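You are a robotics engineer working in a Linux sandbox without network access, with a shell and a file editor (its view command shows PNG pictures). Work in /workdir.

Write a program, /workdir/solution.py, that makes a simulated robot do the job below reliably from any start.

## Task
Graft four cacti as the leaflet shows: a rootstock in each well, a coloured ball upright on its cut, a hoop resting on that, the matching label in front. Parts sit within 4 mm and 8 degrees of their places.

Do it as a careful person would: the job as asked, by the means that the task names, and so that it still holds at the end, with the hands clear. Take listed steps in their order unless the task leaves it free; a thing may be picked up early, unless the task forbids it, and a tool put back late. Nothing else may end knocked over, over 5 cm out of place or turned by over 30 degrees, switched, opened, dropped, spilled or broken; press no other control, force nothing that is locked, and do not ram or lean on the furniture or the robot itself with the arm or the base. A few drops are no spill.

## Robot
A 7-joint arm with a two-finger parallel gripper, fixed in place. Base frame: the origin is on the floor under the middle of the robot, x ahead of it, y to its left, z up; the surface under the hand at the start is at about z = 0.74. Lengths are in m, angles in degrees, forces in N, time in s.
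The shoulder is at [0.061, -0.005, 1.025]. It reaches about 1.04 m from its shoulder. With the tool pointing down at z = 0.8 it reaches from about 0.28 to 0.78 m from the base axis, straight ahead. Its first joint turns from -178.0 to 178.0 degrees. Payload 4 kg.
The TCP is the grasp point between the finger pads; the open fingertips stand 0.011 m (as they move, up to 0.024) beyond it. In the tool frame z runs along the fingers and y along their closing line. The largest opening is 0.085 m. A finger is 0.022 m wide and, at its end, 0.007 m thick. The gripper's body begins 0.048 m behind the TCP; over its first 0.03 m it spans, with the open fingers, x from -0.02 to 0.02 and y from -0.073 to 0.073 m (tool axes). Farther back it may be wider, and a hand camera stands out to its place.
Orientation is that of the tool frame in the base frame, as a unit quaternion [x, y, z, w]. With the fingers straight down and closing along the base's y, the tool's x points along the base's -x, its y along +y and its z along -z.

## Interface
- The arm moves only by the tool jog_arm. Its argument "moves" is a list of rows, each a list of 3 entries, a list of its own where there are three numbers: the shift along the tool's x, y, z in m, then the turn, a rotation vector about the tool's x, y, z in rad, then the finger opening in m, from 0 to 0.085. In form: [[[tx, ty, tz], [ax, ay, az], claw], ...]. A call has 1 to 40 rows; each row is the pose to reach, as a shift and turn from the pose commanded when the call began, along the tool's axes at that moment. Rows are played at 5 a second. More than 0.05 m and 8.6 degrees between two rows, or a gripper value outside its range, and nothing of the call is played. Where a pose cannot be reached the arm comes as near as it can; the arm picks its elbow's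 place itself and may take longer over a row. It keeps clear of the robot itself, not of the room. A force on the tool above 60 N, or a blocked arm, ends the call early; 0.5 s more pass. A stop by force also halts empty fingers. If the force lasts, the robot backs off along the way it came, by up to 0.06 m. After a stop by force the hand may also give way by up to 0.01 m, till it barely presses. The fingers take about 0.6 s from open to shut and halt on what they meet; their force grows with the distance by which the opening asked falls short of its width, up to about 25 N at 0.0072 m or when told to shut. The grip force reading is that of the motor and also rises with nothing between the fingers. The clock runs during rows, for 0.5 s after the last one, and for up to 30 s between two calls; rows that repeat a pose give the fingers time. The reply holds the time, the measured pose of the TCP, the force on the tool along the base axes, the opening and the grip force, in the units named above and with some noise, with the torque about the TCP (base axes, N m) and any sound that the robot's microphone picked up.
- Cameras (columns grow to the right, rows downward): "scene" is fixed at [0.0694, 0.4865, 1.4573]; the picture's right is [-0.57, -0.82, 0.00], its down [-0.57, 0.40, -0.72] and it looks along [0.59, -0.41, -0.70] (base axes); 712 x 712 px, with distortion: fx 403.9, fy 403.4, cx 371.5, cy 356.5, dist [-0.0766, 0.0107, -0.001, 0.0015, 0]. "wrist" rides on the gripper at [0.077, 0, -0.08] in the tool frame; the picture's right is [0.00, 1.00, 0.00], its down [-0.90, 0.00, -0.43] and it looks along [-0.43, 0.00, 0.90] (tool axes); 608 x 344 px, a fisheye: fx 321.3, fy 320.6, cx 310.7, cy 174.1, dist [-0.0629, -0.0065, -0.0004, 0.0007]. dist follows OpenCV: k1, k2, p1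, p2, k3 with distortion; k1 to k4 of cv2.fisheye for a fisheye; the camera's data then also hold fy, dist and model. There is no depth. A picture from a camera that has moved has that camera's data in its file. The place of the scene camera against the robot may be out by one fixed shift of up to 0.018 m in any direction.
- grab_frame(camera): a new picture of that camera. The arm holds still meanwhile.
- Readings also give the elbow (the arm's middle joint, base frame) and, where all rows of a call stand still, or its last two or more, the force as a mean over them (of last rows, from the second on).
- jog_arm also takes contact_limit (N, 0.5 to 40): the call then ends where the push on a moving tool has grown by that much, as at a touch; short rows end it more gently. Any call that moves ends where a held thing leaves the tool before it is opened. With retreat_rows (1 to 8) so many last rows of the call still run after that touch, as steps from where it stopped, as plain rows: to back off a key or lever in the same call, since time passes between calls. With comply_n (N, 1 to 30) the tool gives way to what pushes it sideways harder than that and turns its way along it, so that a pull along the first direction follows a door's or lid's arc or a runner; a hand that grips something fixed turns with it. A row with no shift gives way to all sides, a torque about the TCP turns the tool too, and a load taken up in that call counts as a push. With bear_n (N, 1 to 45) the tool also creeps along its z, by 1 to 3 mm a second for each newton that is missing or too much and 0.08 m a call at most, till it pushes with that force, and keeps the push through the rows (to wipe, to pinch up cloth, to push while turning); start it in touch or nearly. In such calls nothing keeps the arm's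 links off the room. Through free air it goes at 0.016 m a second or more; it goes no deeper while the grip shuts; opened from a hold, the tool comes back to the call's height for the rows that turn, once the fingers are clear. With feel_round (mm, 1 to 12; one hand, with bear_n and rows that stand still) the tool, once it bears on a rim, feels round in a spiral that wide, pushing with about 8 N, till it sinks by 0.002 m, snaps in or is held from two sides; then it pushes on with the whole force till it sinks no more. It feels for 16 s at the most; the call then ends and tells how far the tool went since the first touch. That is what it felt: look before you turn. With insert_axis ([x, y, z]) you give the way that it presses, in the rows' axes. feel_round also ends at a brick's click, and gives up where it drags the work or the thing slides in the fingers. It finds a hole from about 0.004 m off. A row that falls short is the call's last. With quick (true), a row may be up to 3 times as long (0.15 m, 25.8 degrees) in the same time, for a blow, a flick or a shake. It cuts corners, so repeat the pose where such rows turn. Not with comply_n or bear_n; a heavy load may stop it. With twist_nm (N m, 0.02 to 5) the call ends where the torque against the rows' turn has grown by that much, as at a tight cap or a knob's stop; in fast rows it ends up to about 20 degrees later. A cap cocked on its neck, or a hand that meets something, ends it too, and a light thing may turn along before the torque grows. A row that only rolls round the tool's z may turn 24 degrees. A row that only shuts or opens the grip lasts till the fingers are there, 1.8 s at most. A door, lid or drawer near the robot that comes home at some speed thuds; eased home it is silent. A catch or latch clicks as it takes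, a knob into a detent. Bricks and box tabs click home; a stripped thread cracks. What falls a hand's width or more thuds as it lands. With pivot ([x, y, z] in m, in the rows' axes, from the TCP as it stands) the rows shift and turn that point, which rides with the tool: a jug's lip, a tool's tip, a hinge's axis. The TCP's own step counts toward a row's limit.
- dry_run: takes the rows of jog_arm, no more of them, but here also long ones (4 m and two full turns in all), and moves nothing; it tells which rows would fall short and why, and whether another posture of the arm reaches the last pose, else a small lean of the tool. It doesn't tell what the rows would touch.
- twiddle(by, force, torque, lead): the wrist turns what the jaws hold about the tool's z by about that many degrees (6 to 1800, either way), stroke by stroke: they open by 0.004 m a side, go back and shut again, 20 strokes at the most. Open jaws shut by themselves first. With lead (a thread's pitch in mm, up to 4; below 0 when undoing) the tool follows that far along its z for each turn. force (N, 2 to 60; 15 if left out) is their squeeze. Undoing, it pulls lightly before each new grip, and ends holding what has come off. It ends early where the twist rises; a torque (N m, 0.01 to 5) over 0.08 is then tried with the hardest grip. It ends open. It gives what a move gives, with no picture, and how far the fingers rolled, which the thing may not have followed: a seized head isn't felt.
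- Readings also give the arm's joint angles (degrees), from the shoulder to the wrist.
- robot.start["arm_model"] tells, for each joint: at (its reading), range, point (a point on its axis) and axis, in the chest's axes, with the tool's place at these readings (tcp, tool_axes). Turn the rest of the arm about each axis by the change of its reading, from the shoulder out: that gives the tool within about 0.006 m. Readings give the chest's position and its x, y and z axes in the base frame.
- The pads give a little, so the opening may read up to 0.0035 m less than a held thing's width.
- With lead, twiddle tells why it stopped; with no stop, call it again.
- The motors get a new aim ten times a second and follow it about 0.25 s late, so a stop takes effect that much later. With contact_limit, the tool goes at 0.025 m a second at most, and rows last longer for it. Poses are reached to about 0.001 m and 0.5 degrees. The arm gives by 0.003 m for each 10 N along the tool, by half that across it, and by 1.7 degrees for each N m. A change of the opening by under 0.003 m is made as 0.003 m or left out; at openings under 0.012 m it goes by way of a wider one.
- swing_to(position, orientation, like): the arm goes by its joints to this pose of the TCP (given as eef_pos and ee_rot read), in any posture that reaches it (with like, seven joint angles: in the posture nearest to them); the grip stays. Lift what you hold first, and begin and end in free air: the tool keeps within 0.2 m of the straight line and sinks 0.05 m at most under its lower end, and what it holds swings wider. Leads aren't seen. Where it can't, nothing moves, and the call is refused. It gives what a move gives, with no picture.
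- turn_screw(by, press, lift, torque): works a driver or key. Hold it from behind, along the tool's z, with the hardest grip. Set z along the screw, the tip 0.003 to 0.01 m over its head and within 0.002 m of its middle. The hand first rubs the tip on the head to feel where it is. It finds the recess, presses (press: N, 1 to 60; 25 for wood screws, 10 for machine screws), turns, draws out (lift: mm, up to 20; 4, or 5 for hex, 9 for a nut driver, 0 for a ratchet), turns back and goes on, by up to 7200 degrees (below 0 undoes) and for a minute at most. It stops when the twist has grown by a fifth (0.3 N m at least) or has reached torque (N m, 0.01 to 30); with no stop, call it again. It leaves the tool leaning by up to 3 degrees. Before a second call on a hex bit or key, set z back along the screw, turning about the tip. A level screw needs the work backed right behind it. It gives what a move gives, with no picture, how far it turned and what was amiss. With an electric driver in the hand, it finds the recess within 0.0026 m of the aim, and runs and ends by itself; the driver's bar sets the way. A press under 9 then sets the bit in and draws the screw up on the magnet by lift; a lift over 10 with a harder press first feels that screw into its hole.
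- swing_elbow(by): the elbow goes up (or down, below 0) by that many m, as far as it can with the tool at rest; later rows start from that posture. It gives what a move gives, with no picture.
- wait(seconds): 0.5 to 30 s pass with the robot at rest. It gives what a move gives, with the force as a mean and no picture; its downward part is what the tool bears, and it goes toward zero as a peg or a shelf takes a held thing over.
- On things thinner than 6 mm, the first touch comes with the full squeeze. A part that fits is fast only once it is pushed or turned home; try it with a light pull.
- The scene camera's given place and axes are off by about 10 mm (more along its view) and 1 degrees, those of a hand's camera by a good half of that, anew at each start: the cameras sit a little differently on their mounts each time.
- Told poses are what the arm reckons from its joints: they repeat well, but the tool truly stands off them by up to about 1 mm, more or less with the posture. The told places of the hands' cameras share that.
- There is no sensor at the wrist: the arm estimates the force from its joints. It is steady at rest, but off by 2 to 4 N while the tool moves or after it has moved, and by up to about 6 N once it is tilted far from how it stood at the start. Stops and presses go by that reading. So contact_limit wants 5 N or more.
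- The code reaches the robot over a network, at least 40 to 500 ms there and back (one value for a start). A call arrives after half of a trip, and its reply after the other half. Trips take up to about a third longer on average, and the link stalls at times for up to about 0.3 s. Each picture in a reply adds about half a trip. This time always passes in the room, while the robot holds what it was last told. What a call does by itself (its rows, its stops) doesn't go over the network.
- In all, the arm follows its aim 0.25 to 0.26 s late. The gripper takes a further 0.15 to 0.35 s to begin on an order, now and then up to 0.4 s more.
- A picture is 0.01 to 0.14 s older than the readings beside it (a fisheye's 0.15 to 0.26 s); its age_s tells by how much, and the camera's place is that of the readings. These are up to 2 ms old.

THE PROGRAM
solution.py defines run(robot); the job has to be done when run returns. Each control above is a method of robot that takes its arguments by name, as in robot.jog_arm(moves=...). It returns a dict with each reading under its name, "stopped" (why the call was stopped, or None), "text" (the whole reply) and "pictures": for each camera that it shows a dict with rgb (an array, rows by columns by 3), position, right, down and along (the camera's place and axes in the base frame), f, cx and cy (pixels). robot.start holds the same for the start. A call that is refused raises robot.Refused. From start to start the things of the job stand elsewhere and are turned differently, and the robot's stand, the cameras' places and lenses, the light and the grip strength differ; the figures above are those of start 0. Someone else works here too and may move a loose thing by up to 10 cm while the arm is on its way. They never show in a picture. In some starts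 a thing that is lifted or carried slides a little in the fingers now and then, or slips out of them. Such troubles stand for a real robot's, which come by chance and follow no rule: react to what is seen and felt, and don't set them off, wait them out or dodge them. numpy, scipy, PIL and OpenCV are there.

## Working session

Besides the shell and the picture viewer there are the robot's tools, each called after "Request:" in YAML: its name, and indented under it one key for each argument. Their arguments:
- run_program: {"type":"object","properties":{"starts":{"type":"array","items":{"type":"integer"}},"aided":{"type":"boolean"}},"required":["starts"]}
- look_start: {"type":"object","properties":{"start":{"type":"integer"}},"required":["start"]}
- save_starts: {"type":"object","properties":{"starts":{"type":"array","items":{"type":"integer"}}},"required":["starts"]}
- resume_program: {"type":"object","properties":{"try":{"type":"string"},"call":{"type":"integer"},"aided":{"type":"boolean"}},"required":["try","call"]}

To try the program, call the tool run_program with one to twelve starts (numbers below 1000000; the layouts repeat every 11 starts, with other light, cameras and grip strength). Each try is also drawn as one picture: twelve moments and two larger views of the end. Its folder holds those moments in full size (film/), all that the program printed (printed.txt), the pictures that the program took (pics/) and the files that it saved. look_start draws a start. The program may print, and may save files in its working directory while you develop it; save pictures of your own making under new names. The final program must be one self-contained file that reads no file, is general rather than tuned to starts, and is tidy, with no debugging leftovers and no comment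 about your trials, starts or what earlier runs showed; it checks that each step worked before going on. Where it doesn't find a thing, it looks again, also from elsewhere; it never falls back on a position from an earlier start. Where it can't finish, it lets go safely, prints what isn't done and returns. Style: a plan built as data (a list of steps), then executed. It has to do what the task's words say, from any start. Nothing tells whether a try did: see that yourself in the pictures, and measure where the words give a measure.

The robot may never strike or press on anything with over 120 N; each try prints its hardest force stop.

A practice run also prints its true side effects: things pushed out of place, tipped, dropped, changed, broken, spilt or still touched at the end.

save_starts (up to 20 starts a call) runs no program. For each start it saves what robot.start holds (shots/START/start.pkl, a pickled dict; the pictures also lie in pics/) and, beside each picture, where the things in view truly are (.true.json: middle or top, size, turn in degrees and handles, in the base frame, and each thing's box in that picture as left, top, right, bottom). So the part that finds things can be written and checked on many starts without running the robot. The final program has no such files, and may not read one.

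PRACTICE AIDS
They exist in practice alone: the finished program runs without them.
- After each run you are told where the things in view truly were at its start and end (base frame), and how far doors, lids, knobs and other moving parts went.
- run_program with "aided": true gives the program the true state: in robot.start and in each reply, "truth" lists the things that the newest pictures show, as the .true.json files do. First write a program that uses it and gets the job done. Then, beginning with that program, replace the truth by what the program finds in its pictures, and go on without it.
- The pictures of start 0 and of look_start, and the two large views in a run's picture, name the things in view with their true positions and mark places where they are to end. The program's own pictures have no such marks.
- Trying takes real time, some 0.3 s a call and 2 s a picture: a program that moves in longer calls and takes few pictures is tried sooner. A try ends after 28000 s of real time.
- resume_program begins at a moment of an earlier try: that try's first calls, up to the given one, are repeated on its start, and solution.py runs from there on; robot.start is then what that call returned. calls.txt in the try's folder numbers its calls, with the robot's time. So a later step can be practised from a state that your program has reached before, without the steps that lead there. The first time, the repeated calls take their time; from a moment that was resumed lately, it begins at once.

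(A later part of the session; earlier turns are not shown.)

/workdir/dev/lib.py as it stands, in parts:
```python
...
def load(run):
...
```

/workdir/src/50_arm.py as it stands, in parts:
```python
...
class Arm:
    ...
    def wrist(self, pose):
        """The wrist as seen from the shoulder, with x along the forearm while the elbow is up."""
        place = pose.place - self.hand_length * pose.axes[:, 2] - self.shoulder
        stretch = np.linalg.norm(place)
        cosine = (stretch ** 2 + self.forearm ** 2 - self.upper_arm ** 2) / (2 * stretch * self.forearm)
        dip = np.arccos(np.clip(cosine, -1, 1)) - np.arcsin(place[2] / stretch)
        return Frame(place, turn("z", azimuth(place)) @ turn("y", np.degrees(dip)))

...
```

View /workdir/runs/030_start202/film.png

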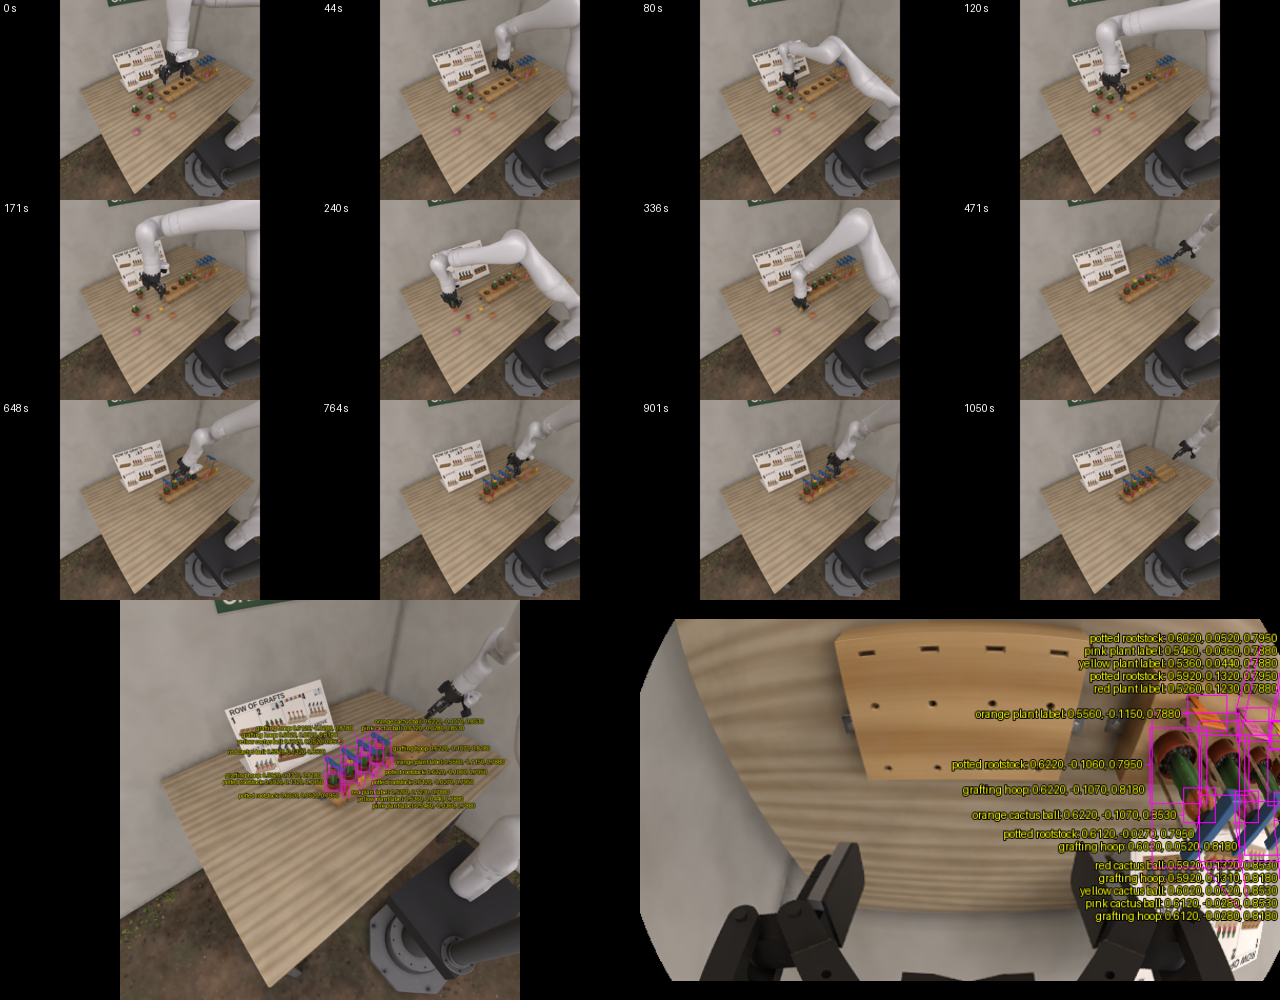

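```bash
cd /workdir && cat > dev/measure.py <<'EOF'
import sys,pickle,numpy as np
LAY=pickle.load(open('/workdir/dev/layouts.pkl','rb'))
for line in sys.stdin:
    s,*v=map(int,line.split()); P=np.array(v).reshape(4,4,2)/1000
    p,yaw=LAY[s%11][:2]; c,n=np.cos(np.radians(yaw)),np.sin(np.radians(yaw))
    L=(P-p[:2])@np.array([[c,-n],[n,c]]); row=np.array([.12,.04,-.04,-.12]); out=[]
    for k,(name,x) in enumerate((('pot',0),('ball',0),('hoop',0),('label',-.066))):
        q=L[:,k] if k in(1,3) else L[np.argsort(-L[:,k,1]),k]
        out.append('%s %.1f'%(name,1000*np.hypot(q[:,0]-x,q[:,1]-row).max()))
    print(s,'worst mm:',*out)
EOF
python3 dev/measure.py <<'EOF'
200 311 -535 505 -396 505 -395 467 -342 441 -442 440 -443 440 -442 402 -389 375 -489 375 -489 376 -489 337 -435 506 -395 311 -535 310 -535 271 -481
201 560 -239 601 -4 602 -4 536 8 588 -81 587 -82 588 -83 522 -70 573 -160 573 -161 573 -161 508 -149 602 -2 559 -240 559 -240 494 -228
202 612 -27 592 132 592 131 526 123 592 132 602 52 602 52 536 44 622 -106 612 -28 612 -28 546 -36 602 52 622 -107 622 -107 556 -115
203 572 -290 572 -52 572 -52 506 -51 572 -131 572 -132 572 -132 506 -132 572 -211 571 -212 572 -212 506 -212 573 -51 572 -292 572 -292 506 -292
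204 602 -183 592 -24 591 -24 526 -28 597 -103 596 -105 597 -105 531 -108 608 -263 602 -184 602 -184 536 -188 591 -23 607 -264 608 -264 541 -267
205 639 -124 621 115 621 114 555 110 626 36 627 35 627 35 560 30 633 -44 633 -45 632 -44 567 -49 621 115 639 -124 639 -125 572 -129
206 564 -207 589 -49 589 -48 523 -39 575 -127 575 -128 576 -128 510 -117 552 -285 563 -207 563 -207 499 -196 589 -48 551 -285 551 -286 486 -276
207 563 -240 606 -5 606 -4 540 8 592 -81 592 -83 591 -83 527 -71 577 -161 578 -161 577 -161 512 -150 606 -4 563 -240 563 -240 498 -229
208 579 -205 591 -47 590 -47 524 -42 584 -126 584 -126 585 -126 517 -121 573 -285 579 -206 578 -207 512 -201 591 -46 571 -285 573 -286 507 -281
209 581 -276 635 -42 635 -42 570 -27 618 -119 617 -120 617 -120 552 -105 599 -197 599 -198 599 -197 534 -183 635 -42 580 -276 580 -276 515 -261
210 575 -312 581 -73 580 -72 515 -71 578 -232 579 -152 578 -153 512 -151 578 -154 577 -232 577 -233 511 -231 581 -72 575 -312 575 -313 509 -311
EOF
python3 - <<'EOF'
import glob,cv2,numpy as np
ims=[]
for d in sorted(glob.glob('/workdir/runs/030_*')):
    f=sorted(glob.glob(d+'/pics/*wrist.png'),key=lambda p:int(p.split('/')[-1].split('_')[0]))
    im=cv2.imread(f[-2]); im=cv2.rotate(im,cv2.ROTATE_180)[60:330,20:440].copy(); cv2.putText(im,d[-3:],(5,20),0,.7,(255,255,255),2); ims.append(im)
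ims.append(np.zeros_like(ims[0]))
cv2.imwrite('/workdir/v/ends030.png',np.vstack([np.hstack(ims[i:i+3]) for i in range(0,12,3)]))
EOF
```

```text
200 worst mm: pot 1.6 ball 1.6 hoop 1.8 label 2.4
201 worst mm: pot 2.1 ball 0.5 hoop 1.4 label 0.9
202 worst mm: pot 1.7 ball 1.7 hoop 1.6 label 1.0
203 worst mm: pot 2.3 ball 1.0 hoop 1.0 label 1.0
204 worst mm: pot 1.0 ball 1.8 hoop 1.9 label 0.9
205 worst mm: pot 1.3 ball 0.9 hoop 1.1 label 1.1
206 worst mm: pot 1.8 ball 1.0 hoop 1.2 label 1.3
207 worst mm: pot 1.4 ball 2.0 hoop 1.2 label 1.0
208 worst mm: pot 1.2 ball 1.6 hoop 1.5 label 1.2
209 worst mm: pot 2.4 ball 1.6 hoop 1.5 label 0.9
210 worst mm: pot 2.1 ball 1.3 hoop 1.2 label 0.8
```

View /workdir/v/ends030.png

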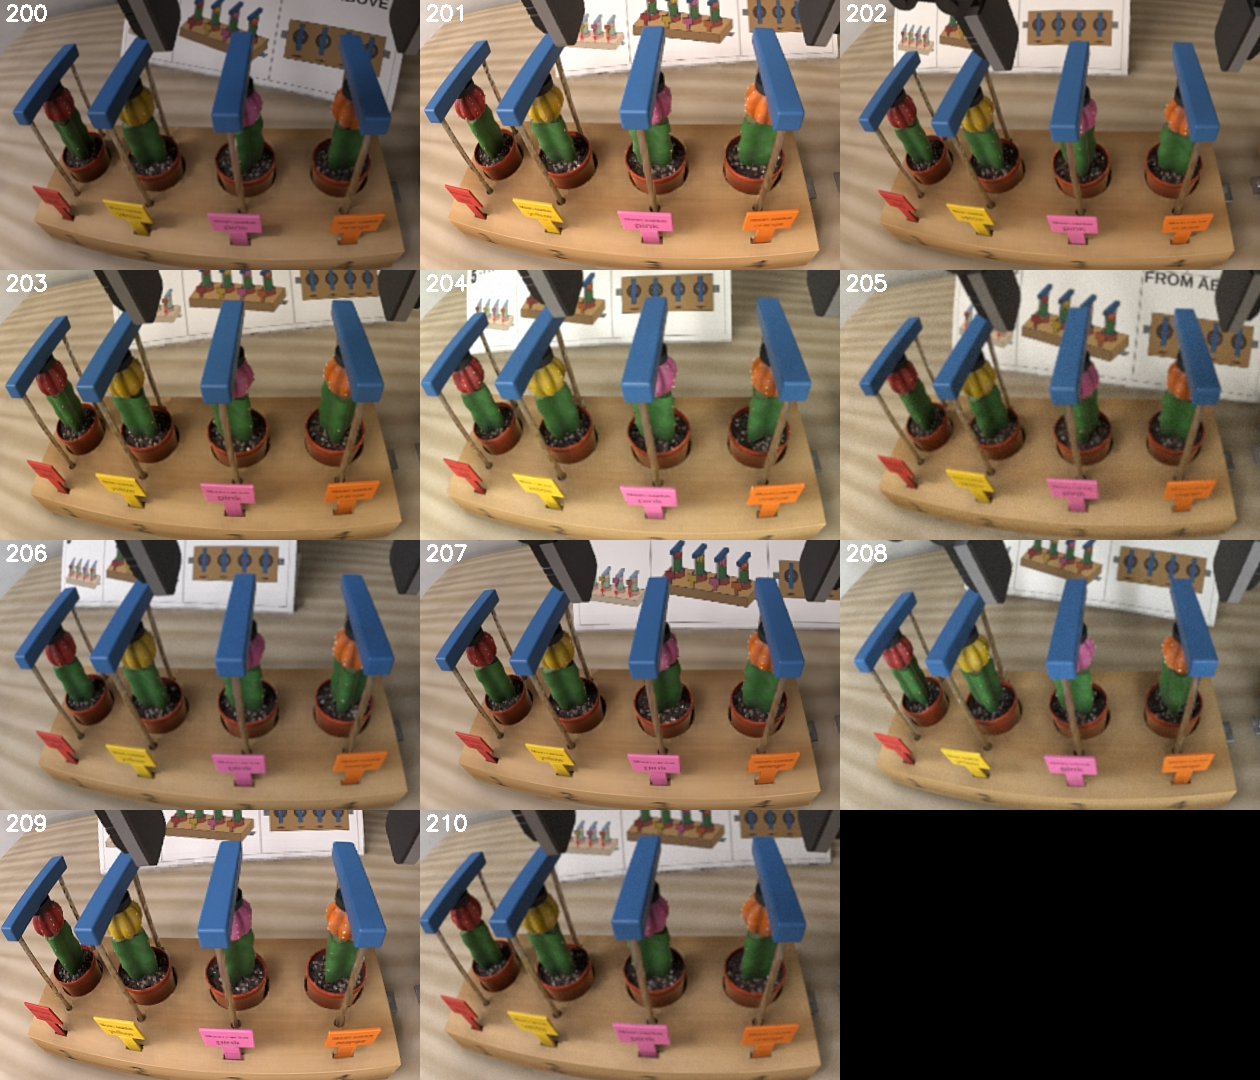

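Request:
run_program:
  starts: [3011,3012,3013,3014,3015,3016,3017,3018,3019,3020,3021]

```text
start 3011: the program ran to its end; ended at 829 s after 379 calls; force stops 0; side effects: none; picture: runs/031_start3011/film.png
truly, at the start (base frame, m): potted rootstock middle [0.621, 0.067, 0.785], turned -118.0 degrees; red cactus ball middle [0.484, 0.23, 0.753], turned -127.0 degrees; grafting hoop middle [0.533, -0.427, 0.812], turned -9.0 degrees; red plant label middle [0.436, -0.46, 0.782], turned -99.0 degrees; potted rootstock middle [0.651, 0.166, 0.785], turned -90.0 degrees; yellow cactus ball middle [0.444, 0.077, 0.753], turned 107.0 degrees; grafting hoop middle [0.525, -0.476, 0.812], turned -9.0 degrees; yellow plant label middle [0.421, -0.559, 0.782], turned -99.0 degrees; potted rootstock middle [0.703, -0.007, 0.785], turned -95.0 degrees; pink cactus ball middle [0.579, 0.256, 0.753], turned -122.0 degrees; grafting hoop middle [0.517, -0.526, 0.812], turned -9.0 degrees; pink plant label middle [0.444, -0.411, 0.782], turned -99.0 degrees; potted rootstock middle [0.741, 0.176, 0.785], turned 143.0 degrees; orange cactus ball middle [0.543, 0.1, 0.753], turned -96.0 degrees; grafting hoop middle [0.509, -0.575, 0.812], turned -9.0 degrees; orange plant label middle [0.428, -0.51, 0.782], turned -99.0 degrees
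truly, at the end (base frame, m): potted rootstock middle [0.564, -0.206, 0.795], turned -156.0 degrees; red cactus ball middle [0.588, -0.049, 0.853], turned -166.0 degrees; grafting hoop middle [0.589, -0.049, 0.818], turned -9.0 degrees; red plant label middle [0.523, -0.038, 0.788], turned -99.0 degrees; potted rootstock middle [0.577, -0.127, 0.795], turned -129.0 degrees; yellow cactus ball middle [0.576, -0.128, 0.853], turned 83.0 degrees; grafting hoop middle [0.576, -0.128, 0.818], turned -9.0 degrees; yellow plant label middle [0.51, -0.118, 0.788], turned -99.0 degrees; potted rootstock middle [0.551, -0.285, 0.795], turned -88.0 degrees; pink cactus ball middle [0.563, -0.207, 0.853], turned -176.0 degrees; grafting hoop middle [0.563, -0.207, 0.818], turned -9.0 degrees; pink plant label middle [0.498, -0.197, 0.788], turned -99.0 degrees; potted rootstock middle [0.589, -0.049, 0.795], turned 134.0 degrees; orange cactus ball middle [0.55, -0.286, 0.853], turned -134.0 degrees; grafting hoop middle [0.551, -0.285, 0.818], turned -9.0 degrees; orange plant label middle [0.485, -0.276, 0.788], turned -99.0 degrees
All four cacti are grafted.

start 3012: the program ran to its end; ended at 1412 s after 612 calls; force stops 0; side effects: none; picture: runs/031_start3012/film.png
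truly, at the start (base frame, m): potted rootstock middle [0.765, 0.01, 0.785], turned -131.0 degrees; red cactus ball middle [0.626, 0.108, 0.753], turned -100.0 degrees; grafting hoop middle [0.542, -0.381, 0.812], turned -10.0 degrees; red plant label middle [0.445, -0.412, 0.782], turned -100.0 degrees; potted rootstock middle [0.646, 0.195, 0.785], turned -80.0 degrees; yellow cactus ball middle [0.549, 0.118, 0.753], turned 4.0 degrees; grafting hoop middle [0.533, -0.43, 0.812], turned -10.0 degrees; yellow plant label middle [0.427, -0.51, 0.782], turned -100.0 degrees; potted rootstock middle [0.725, 0.107, 0.785], turned 52.0 degrees; pink cactus ball middle [0.695, 0.331, 0.753], turned -103.0 degrees; grafting hoop middle [0.524, -0.479, 0.812], turned -10.0 degrees; pink plant label middle [0.454, -0.363, 0.782], turned -100.0 degrees; potted rootstock middle [0.854, 0.117, 0.785], turned 62.0 degrees; orange cactus ball middle [0.448, 0.108, 0.753], turned -133.0 degrees; grafting hoop middle [0.515, -0.528, 0.812], turned -10.0 degrees; orange plant label middle [0.436, -0.461, 0.782], turned -100.0 degrees
truly, at the end (base frame, m): potted rootstock middle [0.665, -0.133, 0.764], turned 0.0 degrees; red cactus ball middle [0.626, 0.108, 0.753], turned -100.0 degrees; grafting hoop middle [0.592, -0.083, 0.818], turned -10.0 degrees; red plant label middle [0.445, -0.412, 0.782], turned -100.0 degrees; potted rootstock middle [0.578, -0.16, 0.795], turned -120.0 degrees; yellow cactus ball middle [0.591, -0.082, 0.853], turned -21.0 degrees; grafting hoop middle [0.578, -0.162, 0.818], turned -10.0 degrees; yellow plant label middle [0.527, -0.071, 0.788], turned -100.0 degrees; potted rootstock middle [0.563, -0.24, 0.795], turned 12.0 degrees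; pink cactus ball middle [0.577, -0.162, 0.853], turned 169.0 degrees; grafting hoop middle [0.563, -0.241, 0.818], turned -10.0 degrees; pink plant label middle [0.513, -0.15, 0.788], turned -100.0 degrees; potted rootstock middle [0.592, -0.083, 0.795], turned 7.0 degrees; orange cactus ball middle [0.562, -0.241, 0.853], turned -173.0 degrees; grafting hoop middle [0.515, -0.528, 0.812], turned -10.0 degrees; orange plant label middle [0.498, -0.228, 0.788], turned -100.0 degrees
Trouble with the rootstock at well 4: it slipped out of the fingers.
Trouble with the rootstock at well 1: it is not found standing.
Trouble with the rootstock at well 1: it is not found standing.
Trouble with the rootstock at well 1: it is not found standing.
Trouble with the rootstock at well 1: it is not found standing.
Trouble with the rootstock at well 1: it is not found standing.
Trouble with the rootstock at well 1: it is not found standing.
Trouble with the rootstock at well 1: it is not found standing.
Trouble with the rootstock at well 1: it is not found standing.
Trouble with the pink ball at well 3: it slipped out of the fingers.
Not done: the rootstock at well 1, the red ball at well 1, the hoop at well 1, the red label at well 1.

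start 3013: the program ran to its end; ended at 944 s after 405 calls; force stops 0; side effects: none; picture: runs/031_start3013/film.png
truly, at the start (base frame, m): potted rootstock middle [0.615, 0.065, 0.785], turned -97.0 degrees; red cactus ball middle [0.426, 0.084, 0.753], turned -90.0 degrees; grafting hoop middle [0.567, -0.428, 0.812], turned -4.0 degrees; red plant label middle [0.473, -0.469, 0.782], turned -94.0 degrees; potted rootstock middle [0.624, 0.209, 0.785], turned -123.0 degrees; yellow cactus ball middle [0.484, 0.059, 0.753], turned -127.0 degrees; grafting hoop middle [0.563, -0.478, 0.812], turned -4.0 degrees; yellow plant label middle [0.466, -0.569, 0.782], turned -94.0 degrees; potted rootstock middle [0.719, 0.008, 0.785], turned 79.0 degrees; pink cactus ball middle [0.638, 0.3, 0.753], turned 145.0 degrees; grafting hoop middle [0.559, -0.527, 0.812], turned -4.0 degrees; pink plant label middle [0.477, -0.419, 0.782], turned -94.0 degrees; potted rootstock middle [0.704, 0.138, 0.785], turned -86.0 degrees; orange cactus ball middle [0.623, 0.128, 0.753], turned -125.0 degrees; grafting hoop middle [0.555, -0.577, 0.812], turned -4.0 degrees; orange plant label middle [0.47, -0.519, 0.782], turned -94.0 degrees
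truly, at the end (base frame, m): potted rootstock middle [0.573, -0.285, 0.795], turned -146.0 degrees; red cactus ball middle [0.59, -0.046, 0.853], turned -109.0 degrees; grafting hoop middle [0.59, -0.047, 0.818], turned -4.0 degrees; red plant label middle [0.526, -0.041, 0.788], turned -94.0 degrees; potted rootstock middle [0.59, -0.045, 0.795], turned -143.0 degrees; yellow cactus ball middle [0.584, -0.126, 0.853], turned -146.0 degrees; grafting hoop middle [0.584, -0.127, 0.818], turned -4.0 degrees; yellow plant label middle [0.518, -0.121, 0.788], turned -94.0 degrees; potted rootstock middle [0.578, -0.206, 0.795], turned 47.0 degrees; pink cactus ball middle [0.578, -0.206, 0.853], turned 96.0 degrees; grafting hoop middle [0.578, -0.207, 0.818], turned -4.0 degrees; pink plant label middle [0.514, -0.201, 0.788], turned -94.0 degrees; potted rootstock middle [0.585, -0.125, 0.795], turned -105.0 degrees; orange cactus ball middle [0.572, -0.285, 0.853], turned -159.0 degrees; grafting hoop middle [0.572, -0.286, 0.818], turned -4.0 degrees; orange plant label middle [0.506, -0.281, 0.788], turned -94.0 degrees
Trouble with the rootstock at well 4: it is no longer there.
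All four cacti are grafted.

start 3014: the program ran to its end; ended at 3882 s after 1690 calls; force stops 0; side effects: none; picture: runs/031_start3014/film.png
truly, at the start (base frame, m): potted rootstock middle [0.776, -0.052, 0.785], turned -69.0 degrees; red cactus ball middle [0.553, 0.107, 0.753], turned -122.0 degrees; grafting hoop middle [0.553, -0.415, 0.812], turned -13.0 degrees; red plant label middle [0.455, -0.442, 0.782], turned -103.0 degrees; potted rootstock middle [0.714, 0.206, 0.785], turned -80.0 degrees; yellow cactus ball middle [0.619, 0.06, 0.753], turned -114.0 degrees; grafting hoop middle [0.542, -0.464, 0.812], turned -13.0 degrees; yellow plant label middle [0.432, -0.539, 0.782], turned -103.0 degrees; potted rootstock middle [0.782, 0.088, 0.785], turned -95.0 degrees; pink cactus ball middle [0.577, 0.167, 0.753], turned -79.0 degrees; grafting hoop middle [0.53, -0.513, 0.812], turned -13.0 degrees; pink plant label middle [0.466, -0.393, 0.782], turned -103.0 degrees; potted rootstock middle [0.842, 0.152, 0.785], turned -110.0 degrees; orange cactus ball middle [0.538, 0.05, 0.753], turned -127.0 degrees; grafting hoop middle [0.519, -0.561, 0.812], turned -13.0 degrees; orange plant label middle [0.443, -0.49, 0.782], turned -103.0 degrees
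truly, at the end (base frame, m): potted rootstock middle [0.58, -0.278, 0.795], turned -102.0 degrees; red cactus ball middle [0.635, -0.043, 0.853], turned -135.0 degrees; grafting hoop middle [0.635, -0.042, 0.818], turned -13.0 degrees; red plant label middle [0.57, -0.027, 0.788], turned -103.0 degrees; potted rootstock middle [0.617, -0.119, 0.795], turned -109.0 degrees; yellow cactus ball middle [0.617, -0.12, 0.853], turned -102.0 degrees; grafting hoop middle [0.617, -0.12, 0.818], turned -13.0 degrees; yellow plant label middle [0.552, -0.105, 0.788], turned -103.0 degrees; potted rootstock middle [0.599, -0.198, 0.795], turned -94.0 degrees; pink cactus ball middle [0.592, -0.155, 0.789], turned 150.0 degrees; grafting hoop middle [0.581, -0.276, 0.818], turned 167.0 degrees; pink plant label middle [0.466, -0.393, 0.782], turned -103.0 degrees; potted rootstock middle [0.635, -0.042, 0.795], turned -168.0 degrees; orange cactus ball middle [0.58, -0.276, 0.853], turned -178.0 degrees; grafting hoop middle [0.519, -0.561, 0.812], turned -13.0 degrees; orange plant label middle [0.516, -0.261, 0.788], turned -103.0 degrees
Trouble with the hoop at well 3: it slipped out of the fingers.
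Trouble with looking round: a pose is out of reach.
While letting go: a pose is out of reach.
Trouble with the orange ball at well 4: it is no longer there.
Trouble with the orange ball at well 4: it is no longer there.
Trouble with the orange ball at well 4: it is no longer there.
Trouble with the orange ball at well 4: it is no longer there.
Trouble with the orange ball at well 4: it is no longer there.
Trouble with the orange ball at well 4: it is no longer there.
Trouble with the orange ball at well 4: it is no longer there.
Trouble with the orange ball at well 4: it is no longer there.
Trouble with the orange ball at well 4: it is no longer there.
Trouble with the orange ball at well 4: it is no longer there.
Trouble with the orange ball at well 4: it is no longer there.
Trouble with the orange ball at well 4: it is no longer there.
Trouble with the orange ball at well 4: it is no longer there.
Trouble with the orange ball at well 4: it is no longer there.
Trouble with the orange ball at well 4: it is no longer there.
Trouble with the orange ball at well 4: something is in the fingers' way.
Trouble with the orange ball at well 4: it is no longer there.
Trouble with the orange ball at well 4: it is no longer there.
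Trouble with the orange ball at well 4: it is no longer there.
Trouble with the orange ball at well 4: it is no longer there.
Trouble with the orange ball at well 4: it is no longer there.
Trouble with the orange ball at well 4: it is no longer there.
Trouble with the orange ball at well 4: it is no longer there.
Trouble with the orange ball at well 4: it is no longer there.
Trouble with the orange ball at well 4: a pose is out of reach.
While letting go: a pose is out of reach.
Trouble with the pink ball at well 3: it is not found standing.
Trouble with the pink ball at well 3: it is not found standing.
Trouble with the pink ball at well 3: it is not found standing.
Trouble with the pink ball at well 3: it is not found standing.
Trouble with the pink ball at well 3: it is not found standing.
Trouble with the pink ball at well 3: it is not found standing.
Trouble with the pink ball at well 3: it is not found standing.
Not done: the pink ball at well 3, the hoop at well 3, the pink label at well 3.

start 3015: the program ran to its end; ended at 782 s after 375 calls; force stops 0; side effects: none; picture: runs/031_start3015/film.png
truly, at the start (base frame, m): potted rootstock middle [0.683, -0.02, 0.785], turned 15.0 degrees; red cactus ball middle [0.474, 0.1, 0.753], turned -82.0 degrees; grafting hoop middle [0.577, -0.455, 0.812], turned -1.0 degrees; red plant label middle [0.486, -0.501, 0.782], turned -91.0 degrees; potted rootstock middle [0.582, 0.05, 0.785], turned -82.0 degrees; yellow cactus ball middle [0.414, -0.012, 0.753], turned -102.0 degrees; grafting hoop middle [0.576, -0.504, 0.812], turned -1.0 degrees; yellow plant label middle [0.484, -0.601, 0.782], turned -91.0 degrees; potted rootstock middle [0.772, 0.04, 0.785], turned -104.0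 degrees; pink cactus ball middle [0.56, 0.2, 0.753], turned 105.0 degrees; grafting hoop middle [0.575, -0.554, 0.812], turned -1.0 degrees; pink plant label middle [0.487, -0.451, 0.782], turned -91.0 degrees; potted rootstock middle [0.69, 0.11, 0.785], turned -77.0 degrees; orange cactus ball middle [0.587, 0.127, 0.753], turned -53.0 degrees; grafting hoop middle [0.574, -0.604, 0.812], turned -1.0 degrees; orange plant label middle [0.485, -0.551, 0.782], turned -91.0 degrees
truly, at the end (base frame, m): potted rootstock middle [0.576, -0.312, 0.795], turned 14.0 degrees; red cactus ball middle [0.581, -0.073, 0.853], turned -98.0 degrees; grafting hoop middle [0.581, -0.073, 0.818], turned -1.0 degrees; red plant label middle [0.516, -0.071, 0.788], turned -91.0 degrees; potted rootstock middle [0.577, -0.232, 0.795], turned -113.0 degrees; yellow cactus ball middle [0.579, -0.151, 0.853], turned -118.0 degrees; grafting hoop middle [0.579, -0.153, 0.818], turned -1.0 degrees; yellow plant label middle [0.512, -0.152, 0.788], turned -91.0 degrees; potted rootstock middle [0.579, -0.151, 0.795], turned -119.0 degrees; pink cactus ball middle [0.577, -0.233, 0.853], turned 59.0 degrees; grafting hoop middle [0.577, -0.232, 0.818], turned -1.0 degrees; pink plant label middle [0.511, -0.231, 0.788], turned -91.0 degrees; potted rootstock middle [0.581, -0.072, 0.795], turned -93.0 degrees; orange cactus ball middle [0.575, -0.313, 0.853], turned -98.0 degrees; grafting hoop middle [0.575, -0.312, 0.818], turned -1.0 degrees; orange plant label middle [0.509, -0.312, 0.788], turned -91.0 degrees
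All four cacti are grafted.

start 3016: the program ran to its end; ended at 1307 s after 558 calls; force stops 0; side effects: none; picture: runs/031_start3016/film.png
truly, at the start (base frame, m): potted rootstock middle [0.632, -0.327, 0.785], turned 116.0 degrees; red cactus ball middle [0.574, -0.196, 0.753], turned 39.0 degrees; grafting hoop middle [0.198, -0.622, 0.812], turned -54.0 degrees; red plant label middle [0.107, -0.577, 0.782], turned -144.0 degrees; potted rootstock middle [0.705, -0.297, 0.785], turned -130.0 degrees; yellow cactus ball middle [0.392, -0.263, 0.753], turned -132.0 degrees; grafting hoop middle [0.158, -0.652, 0.812], turned -54.0 degrees; yellow plant label middle [0.025, -0.636, 0.782], turned -144.0 degrees; potted rootstock middle [0.718, -0.447, 0.785], turned -142.0 degrees; pink cactus ball middle [0.664, -0.202, 0.753], turned -143.0 degrees; grafting hoop middle [0.117, -0.681, 0.812], turned -54.0 degrees; pink plant label middle [0.147, -0.548, 0.782], turned -144.0 degrees; potted rootstock middle [0.773, -0.361, 0.785], turned 113.0 degrees; orange cactus ball middle [0.523, -0.262, 0.753], turned -146.0 degrees; grafting hoop middle [0.076, -0.71, 0.812], turned -54.0 degrees; orange plant label middle [0.066, -0.606, 0.782], turned -144.0 degrees
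truly, at the end (base frame, m): potted rootstock middle [0.312, -0.536, 0.795], turned 77.0 degrees; red cactus ball middle [0.505, -0.396, 0.853], turned 14.0 degrees; grafting hoop middle [0.506, -0.396, 0.818], turned 126.0 degrees; red plant label middle [0.467, -0.341, 0.788], turned -144.0 degrees; potted rootstock middle [0.44, -0.442, 0.795], turned -153.0 degrees; yellow cactus ball middle [0.441, -0.443, 0.853], turned -174.0 degrees; grafting hoop middle [0.44, -0.443, 0.818], turned -54.0 degrees; yellow plant label middle [0.401, -0.389, 0.788], turned -144.0 degrees; potted rootstock middle [0.375, -0.489, 0.795], turned -121.0 degrees; pink cactus ball middle [0.376, -0.489, 0.853], turned 178.0 degrees; grafting hoop middle [0.375, -0.489, 0.818], turned -54.0 degrees; pink plant label middle [0.337, -0.435, 0.788], turned -144.0 degrees; potted rootstock middle [0.506, -0.395, 0.795], turned 59.0 degrees; orange cactus ball middle [0.31, -0.536, 0.853], turned 175.0 degrees; grafting hoop middle [0.31, -0.536, 0.818], turned -54.0 degrees; orange plant label middle [0.273, -0.483, 0.788], turned -144.0 degrees
Trouble with the yellow ball at well 2: it is no longer there.
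Trouble with the hoop at well 1: it slipped out of the fingers.
All four cacti are grafted.

start 3017: the program ran to its end; ended at 2114 s after 973 calls; force stops 0; side effects: none; picture: runs/031_start3017/film.png
truly, at the start (base frame, m): potted rootstock middle [0.659, 0.135, 0.785], turned 145.0 degrees; red cactus ball middle [0.509, 0.131, 0.753], turned -168.0 degrees; grafting hoop middle [0.539, -0.38, 0.812], turned -10.0 degrees; red plant label middle [0.442, -0.411, 0.782], turned -100.0 degrees; potted rootstock middle [0.656, 0.247, 0.785], turned -100.0 degrees; yellow cactus ball middle [0.585, 0.113, 0.753], turned -108.0 degrees; grafting hoop middle [0.53, -0.429, 0.812], turned -10.0 degrees; yellow plant label middle [0.424, -0.51, 0.782], turned -100.0 degrees; potted rootstock middle [0.788, 0.091, 0.785], turned -134.0 degrees; pink cactus ball middle [0.594, 0.328, 0.753], turned 55.0 degrees; grafting hoop middle [0.521, -0.479, 0.812], turned -10.0 degrees; pink plant label middle [0.451, -0.362, 0.782], turned -100.0 degrees; potted rootstock middle [0.85, 0.169, 0.785], turned -97.0 degrees; orange cactus ball middle [0.443, 0.119, 0.753], turned -70.0 degrees; grafting hoop middle [0.512, -0.528, 0.812], turned -10.0 degrees; orange plant label middle [0.433, -0.461, 0.782], turned -100.0 degrees
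truly, at the end (base frame, m): potted rootstock middle [0.558, -0.238, 0.795], turned 100.0 degrees; red cactus ball middle [0.602, -0.004, 0.853], turned -178.0 degrees; grafting hoop middle [0.601, -0.004, 0.818], turned -10.0 degrees; red plant label middle [0.536, 0.009, 0.788], turned -100.0 degrees; potted rootstock middle [0.574, -0.159, 0.795], turned -141.0 degrees; yellow cactus ball middle [0.588, -0.083, 0.853], turned 170.0 degrees; grafting hoop middle [0.587, -0.082, 0.818], turned -10.0 degrees; yellow plant label middle [0.522, -0.07, 0.788], turned -100.0 degrees; potted rootstock middle [0.602, -0.002, 0.795], turned 101.0 degrees; pink cactus ball middle [0.573, -0.16, 0.853], turned -10.0 degrees; grafting hoop middle [0.573, -0.16, 0.818], turned -10.0 degrees; pink plant label middle [0.509, -0.149, 0.788], turned -100.0 degrees; potted rootstock middle [0.587, -0.082, 0.795], turned -168.0 degrees; orange cactus ball middle [0.558, -0.24, 0.853], turned -109.0 degrees; grafting hoop middle [0.559, -0.239, 0.818], turned -10.0 degrees; orange plant label middle [0.495, -0.228, 0.788], turned -100.0 degrees
Trouble with the rootstock at well 3: it slipped out of the fingers.
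Trouble with the rootstock at well 1: it slipped out of the fingers.
Trouble with the yellow ball at well 2: it slipped out of the fingers.
Trouble with the pink ball at well 3: the fingers did not close on it.
Trouble with the red label at well 1: it slipped out of the fingers.
Trouble with the yellow label at well 2: it slipped out of the fingers.
Trouble with the pink label at well 3: a pose is out of reach.
While putting a part away: a pose is out of reach.
While letting go: a pose is out of reach.
Trouble with looking round: it slipped out of the fingers.
All four cacti are grafted.

start 3018: the program ran to its end; ended at 972 s after 423 calls; force stops 0; side effects: none; picture: runs/031_start3018/film.png
truly, at the start (base frame, m): potted rootstock middle [0.602, 0.267, 0.785], turned -17.0 degrees; red cactus ball middle [0.488, 0.351, 0.753], turned -81.0 degrees; grafting hoop middle [0.645, -0.247, 0.812], turned 7.0 degrees; red plant label middle [0.562, -0.306, 0.782], turned -83.0 degrees; potted rootstock middle [0.559, 0.405, 0.785], turned -79.0 degrees; yellow cactus ball middle [0.497, 0.241, 0.753], turned -69.0 degrees; grafting hoop middle [0.652, -0.296, 0.812], turned 7.0 degrees; yellow plant label middle [0.575, -0.405, 0.782], turned -83.0 degrees; potted rootstock middle [0.706, 0.209, 0.785], turned -94.0 degrees; pink cactus ball middle [0.424, 0.46, 0.753], turned -10.0 degrees; grafting hoop middle [0.658, -0.346, 0.812], turned 7.0 degrees; pink plant label middle [0.556, -0.256, 0.782], turned -83.0 degrees; potted rootstock middle [0.684, 0.314, 0.785], turned -99.0 degrees; orange cactus ball middle [0.406, 0.204, 0.753], turned -101.0 degrees; grafting hoop middle [0.664, -0.396, 0.812], turned 7.0 degrees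; orange plant label middle [0.569, -0.356, 0.782], turned -83.0 degrees
truly, at the end (base frame, m): potted rootstock middle [0.613, -0.026, 0.795], turned -40.0 degrees; red cactus ball middle [0.592, 0.131, 0.853], turned -105.0 degrees; grafting hoop middle [0.592, 0.131, 0.818], turned 7.0 degrees; red plant label middle [0.526, 0.123, 0.788], turned -83.0 degrees; potted rootstock middle [0.592, 0.132, 0.795], turned -102.0 degrees; yellow cactus ball middle [0.602, 0.052, 0.853], turned -92.0 degrees; grafting hoop middle [0.602, 0.052, 0.818], turned 7.0 degrees; yellow plant label middle [0.536, 0.044, 0.788], turned -83.0 degrees; potted rootstock middle [0.623, -0.106, 0.795], turned -132.0 degrees; pink cactus ball middle [0.612, -0.027, 0.853], turned -68.0 degrees; grafting hoop middle [0.613, -0.028, 0.818], turned 7.0 degrees; pink plant label middle [0.547, -0.036, 0.788], turned -83.0 degrees; potted rootstock middle [0.602, 0.054, 0.795], turned -121.0 degrees; orange cactus ball middle [0.622, -0.107, 0.853], turned -138.0 degrees; grafting hoop middle [0.623, -0.107, 0.818], turned 7.0 degrees; orange plant label middle [0.557, -0.115, 0.788], turned -83.0 degrees
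Trouble with the pink ball at well 3: it is no longer there.
All four cacti are grafted.

start 3019: the program ran to its end; ended at 791 s after 377 calls; force stops 0; side effects: none; picture: runs/031_start3019/film.png
truly, at the start (base frame, m): potted rootstock middle [0.613, 0.084, 0.785], turned -21.0 degrees; red cactus ball middle [0.419, 0.072, 0.753], turned -95.0 degrees; grafting hoop middle [0.577, -0.434, 0.812], turned 0.0 degrees; red plant label middle [0.487, -0.482, 0.782], turned -90.0 degrees; potted rootstock middle [0.591, 0.221, 0.785], turned -91.0 degrees; yellow cactus ball middle [0.386, -0.022, 0.753], turned 22.0 degrees; grafting hoop middle [0.577, -0.484, 0.812], turned 0.0 degrees; yellow plant label middle [0.487, -0.582, 0.782], turned -90.0 degrees; potted rootstock middle [0.69, 0.069, 0.785], turned -99.0 degrees; pink cactus ball middle [0.597, 0.297, 0.753], turned -86.0 degrees; grafting hoop middle [0.577, -0.534, 0.812], turned 0.0 degrees; pink plant label middle [0.487, -0.432, 0.782], turned -90.0 degrees; potted rootstock middle [0.712, 0.215, 0.785], turned -110.0 degrees; orange cactus ball middle [0.53, 0.158, 0.753], turned -102.0 degrees; grafting hoop middle [0.577, -0.584, 0.812], turned 0.0 degrees; orange plant label middle [0.487, -0.532, 0.782], turned -90.0 degrees
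truly, at the end (base frame, m): potted rootstock middle [0.572, -0.291, 0.795], turned -66.0 degrees; red cactus ball middle [0.571, -0.052, 0.853], turned -108.0 degrees; grafting hoop middle [0.572, -0.052, 0.818], turned -1.0 degrees; red plant label middle [0.505, -0.052, 0.788], turned -90.0 degrees; potted rootstock middle [0.572, -0.13, 0.795], turned -120.0 degrees; yellow cactus ball middle [0.572, -0.132, 0.853], turned 8.0 degrees; grafting hoop middle [0.572, -0.132, 0.818], turned 0.0 degrees; yellow plant label middle [0.505, -0.132, 0.788], turned -90.0 degrees; potted rootstock middle [0.572, -0.211, 0.795], turned -129.0 degrees; pink cactus ball middle [0.571, -0.211, 0.853], turned -146.0 degrees; grafting hoop middle [0.572, -0.212, 0.818], turned 0.0 degrees; pink plant label middle [0.506, -0.212, 0.788], turned -90.0 degrees; potted rootstock middle [0.571, -0.051, 0.795], turned -139.0 degrees; orange cactus ball middle [0.57, -0.292, 0.853], turned -146.0 degrees; grafting hoop middle [0.572, -0.292, 0.818], turned 0.0 degrees; orange plant label middle [0.506, -0.292, 0.788], turned -90.0 degrees
All four cacti are grafted.

start 3020: the program ran to its end; ended at 914 s after 373 calls; force stops 0; side effects: none; picture: runs/031_start3020/film.png
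truly, at the start (base frame, m): potted rootstock middle [0.583, 0.108, 0.785], turned -93.0 degrees; red cactus ball middle [0.541, 0.221, 0.753], turned -78.0 degrees; grafting hoop middle [0.621, -0.405, 0.812], turned 4.0 degrees; red plant label middle [0.535, -0.459, 0.782], turned -86.0 degrees; potted rootstock middle [0.604, 0.194, 0.785], turned -166.0 degrees; yellow cactus ball middle [0.428, -0.015, 0.753], turned -88.0 degrees; grafting hoop middle [0.625, -0.455, 0.812], turned 4.0 degrees; yellow plant label middle [0.541, -0.559, 0.782], turned -86.0 degrees; potted rootstock middle [0.685, 0.055, 0.785], turned -70.0 degrees; pink cactus ball middle [0.439, 0.196, 0.753], turned -110.0 degrees; grafting hoop middle [0.628, -0.505, 0.812], turned 4.0 degrees; pink plant label middle [0.531, -0.409, 0.782], turned -86.0 degrees; potted rootstock middle [0.725, 0.249, 0.785], turned -61.0 degrees; orange cactus ball middle [0.455, 0.14, 0.753], turned -117.0 degrees; grafting hoop middle [0.631, -0.555, 0.812], turned 4.0 degrees; orange plant label middle [0.538, -0.509, 0.782], turned -86.0 degrees
truly, at the end (base frame, m): potted rootstock middle [0.603, -0.183, 0.795], turned -119.0 degrees; red cactus ball middle [0.592, -0.024, 0.853], turned -104.0 degrees; grafting hoop middle [0.591, -0.025, 0.818], turned 4.0 degrees; red plant label middle [0.525, -0.028, 0.788], turned -86.0 degrees; potted rootstock middle [0.596, -0.104, 0.795], turned 166.0 degrees; yellow cactus ball middle [0.597, -0.104, 0.853], turned -99.0 degrees; grafting hoop middle [0.596, -0.105, 0.818], turned 4.0 degrees; yellow plant label middle [0.532, -0.109, 0.788], turned -86.0 degrees; potted rootstock middle [0.608, -0.263, 0.795], turned -102.0 degrees; pink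 cactus ball middle [0.601, -0.185, 0.853], turned -166.0 degrees; grafting hoop middle [0.602, -0.185, 0.818], turned 4.0 degrees; pink plant label middle [0.537, -0.188, 0.788], turned -86.0 degrees; potted rootstock middle [0.591, -0.024, 0.795], turned -87.0 degrees; orange cactus ball middle [0.607, -0.264, 0.853], turned -158.0 degrees; grafting hoop middle [0.608, -0.264, 0.818], turned 4.0 degrees; orange plant label middle [0.542, -0.268, 0.788], turned -86.0 degrees
All four cacti are grafted.

start 3021: the program ran to its end; ended at 987 s after 437 calls; force stops 0; side effects: none; picture: runs/031_start3021/film.png
truly, at the start (base frame, m): potted rootstock middle [0.624, 0.231, 0.785], turned -112.0 degrees; red cactus ball middle [0.514, 0.337, 0.753], turned -78.0 degrees; grafting hoop middle [0.654, -0.265, 0.812], turned 4.0 degrees; red plant label middle [0.568, -0.32, 0.782], turned -86.0 degrees; potted rootstock middle [0.627, 0.379, 0.785], turned -38.0 degrees; yellow cactus ball middle [0.429, 0.139, 0.753], turned -104.0 degrees; grafting hoop middle [0.658, -0.315, 0.812], turned 4.0 degrees; yellow plant label middle [0.575, -0.42, 0.782], turned -86.0 degrees; potted rootstock middle [0.752, 0.274, 0.785], turned -69.0 degrees; pink cactus ball middle [0.467, 0.445, 0.753], turned -123.0 degrees; grafting hoop middle [0.661, -0.365, 0.812], turned 4.0 degrees; pink plant label middle [0.564, -0.27, 0.782], turned -86.0 degrees; potted rootstock middle [0.754, 0.378, 0.785], turned -106.0 degrees; orange cactus ball middle [0.423, 0.24, 0.753], turned -123.0 degrees; grafting hoop middle [0.665, -0.415, 0.812], turned 4.0 degrees; orange plant label middle [0.571, -0.37, 0.782], turned -86.0 degrees
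truly, at the end (base frame, m): potted rootstock middle [0.639, -0.123, 0.795], turned -138.0 degrees; red cactus ball middle [0.621, 0.115, 0.853], turned -104.0 degrees; grafting hoop middle [0.621, 0.115, 0.818], turned 4.0 degrees; red plant label middle [0.555, 0.11, 0.788], turned -86.0 degrees; potted rootstock middle [0.627, 0.036, 0.795], turned -64.0 degrees; yellow cactus ball middle [0.627, 0.035, 0.853], turned -115.0 degrees; grafting hoop middle [0.627, 0.035, 0.818], turned 4.0 degrees; yellow plant label middle [0.561, 0.03, 0.788], turned -86.0 degrees; potted rootstock middle [0.631, -0.044, 0.795], turned -53.0 degrees; pink cactus ball middle [0.633, -0.044, 0.853], turned -178.0 degrees; grafting hoop middle [0.633, -0.044, 0.818], turned 4.0 degrees; pink plant label middle [0.567, -0.05, 0.788], turned -86.0 degrees; potted rootstock middle [0.621, 0.116, 0.795], turned -135.0 degrees; orange cactus ball middle [0.639, -0.124, 0.853], turned -163.0 degrees; grafting hoop middle [0.638, -0.125, 0.818], turned 4.0 degrees; orange plant label middle [0.572, -0.13, 0.788], turned -86.0 degrees
Trouble with the rootstock at well 1: it slipped out of the fingers.
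Trouble with the orange label at well 4: it slipped out of the fingers.
All four cacti are grafted.
```

```bash
cd /workdir && ls && wc -l src/* && ls runs | tail -30
```

```text
bak
dev
pics
runs
shots
solution.py
src
start0
v
   25 src/00_head.py
  192 src/10_geometry.py
  100 src/20_view.py
  135 src/30_block.py
  191 src/40_sight.py
  187 src/50_arm.py
  183 src/60_bench.py
  469 src/70_parts.py
  164 src/80_handling.py
  165 src/85_stock.py
  138 src/90_run.py
 1949 total
029_start143
029_start144
029_start145
029_start146
029_start147
029_start148
029_start149
029_start150
030_start200
030_start201
030_start202
030_start203
030_start204
030_start205
030_start206
030_start207
030_start208
030_start209
030_start210
031_start3011
031_start3012
031_start3013
031_start3014
031_start3015
031_start3016
031_start3017
031_start3018
031_start3019
031_start3020
031_start3021
```

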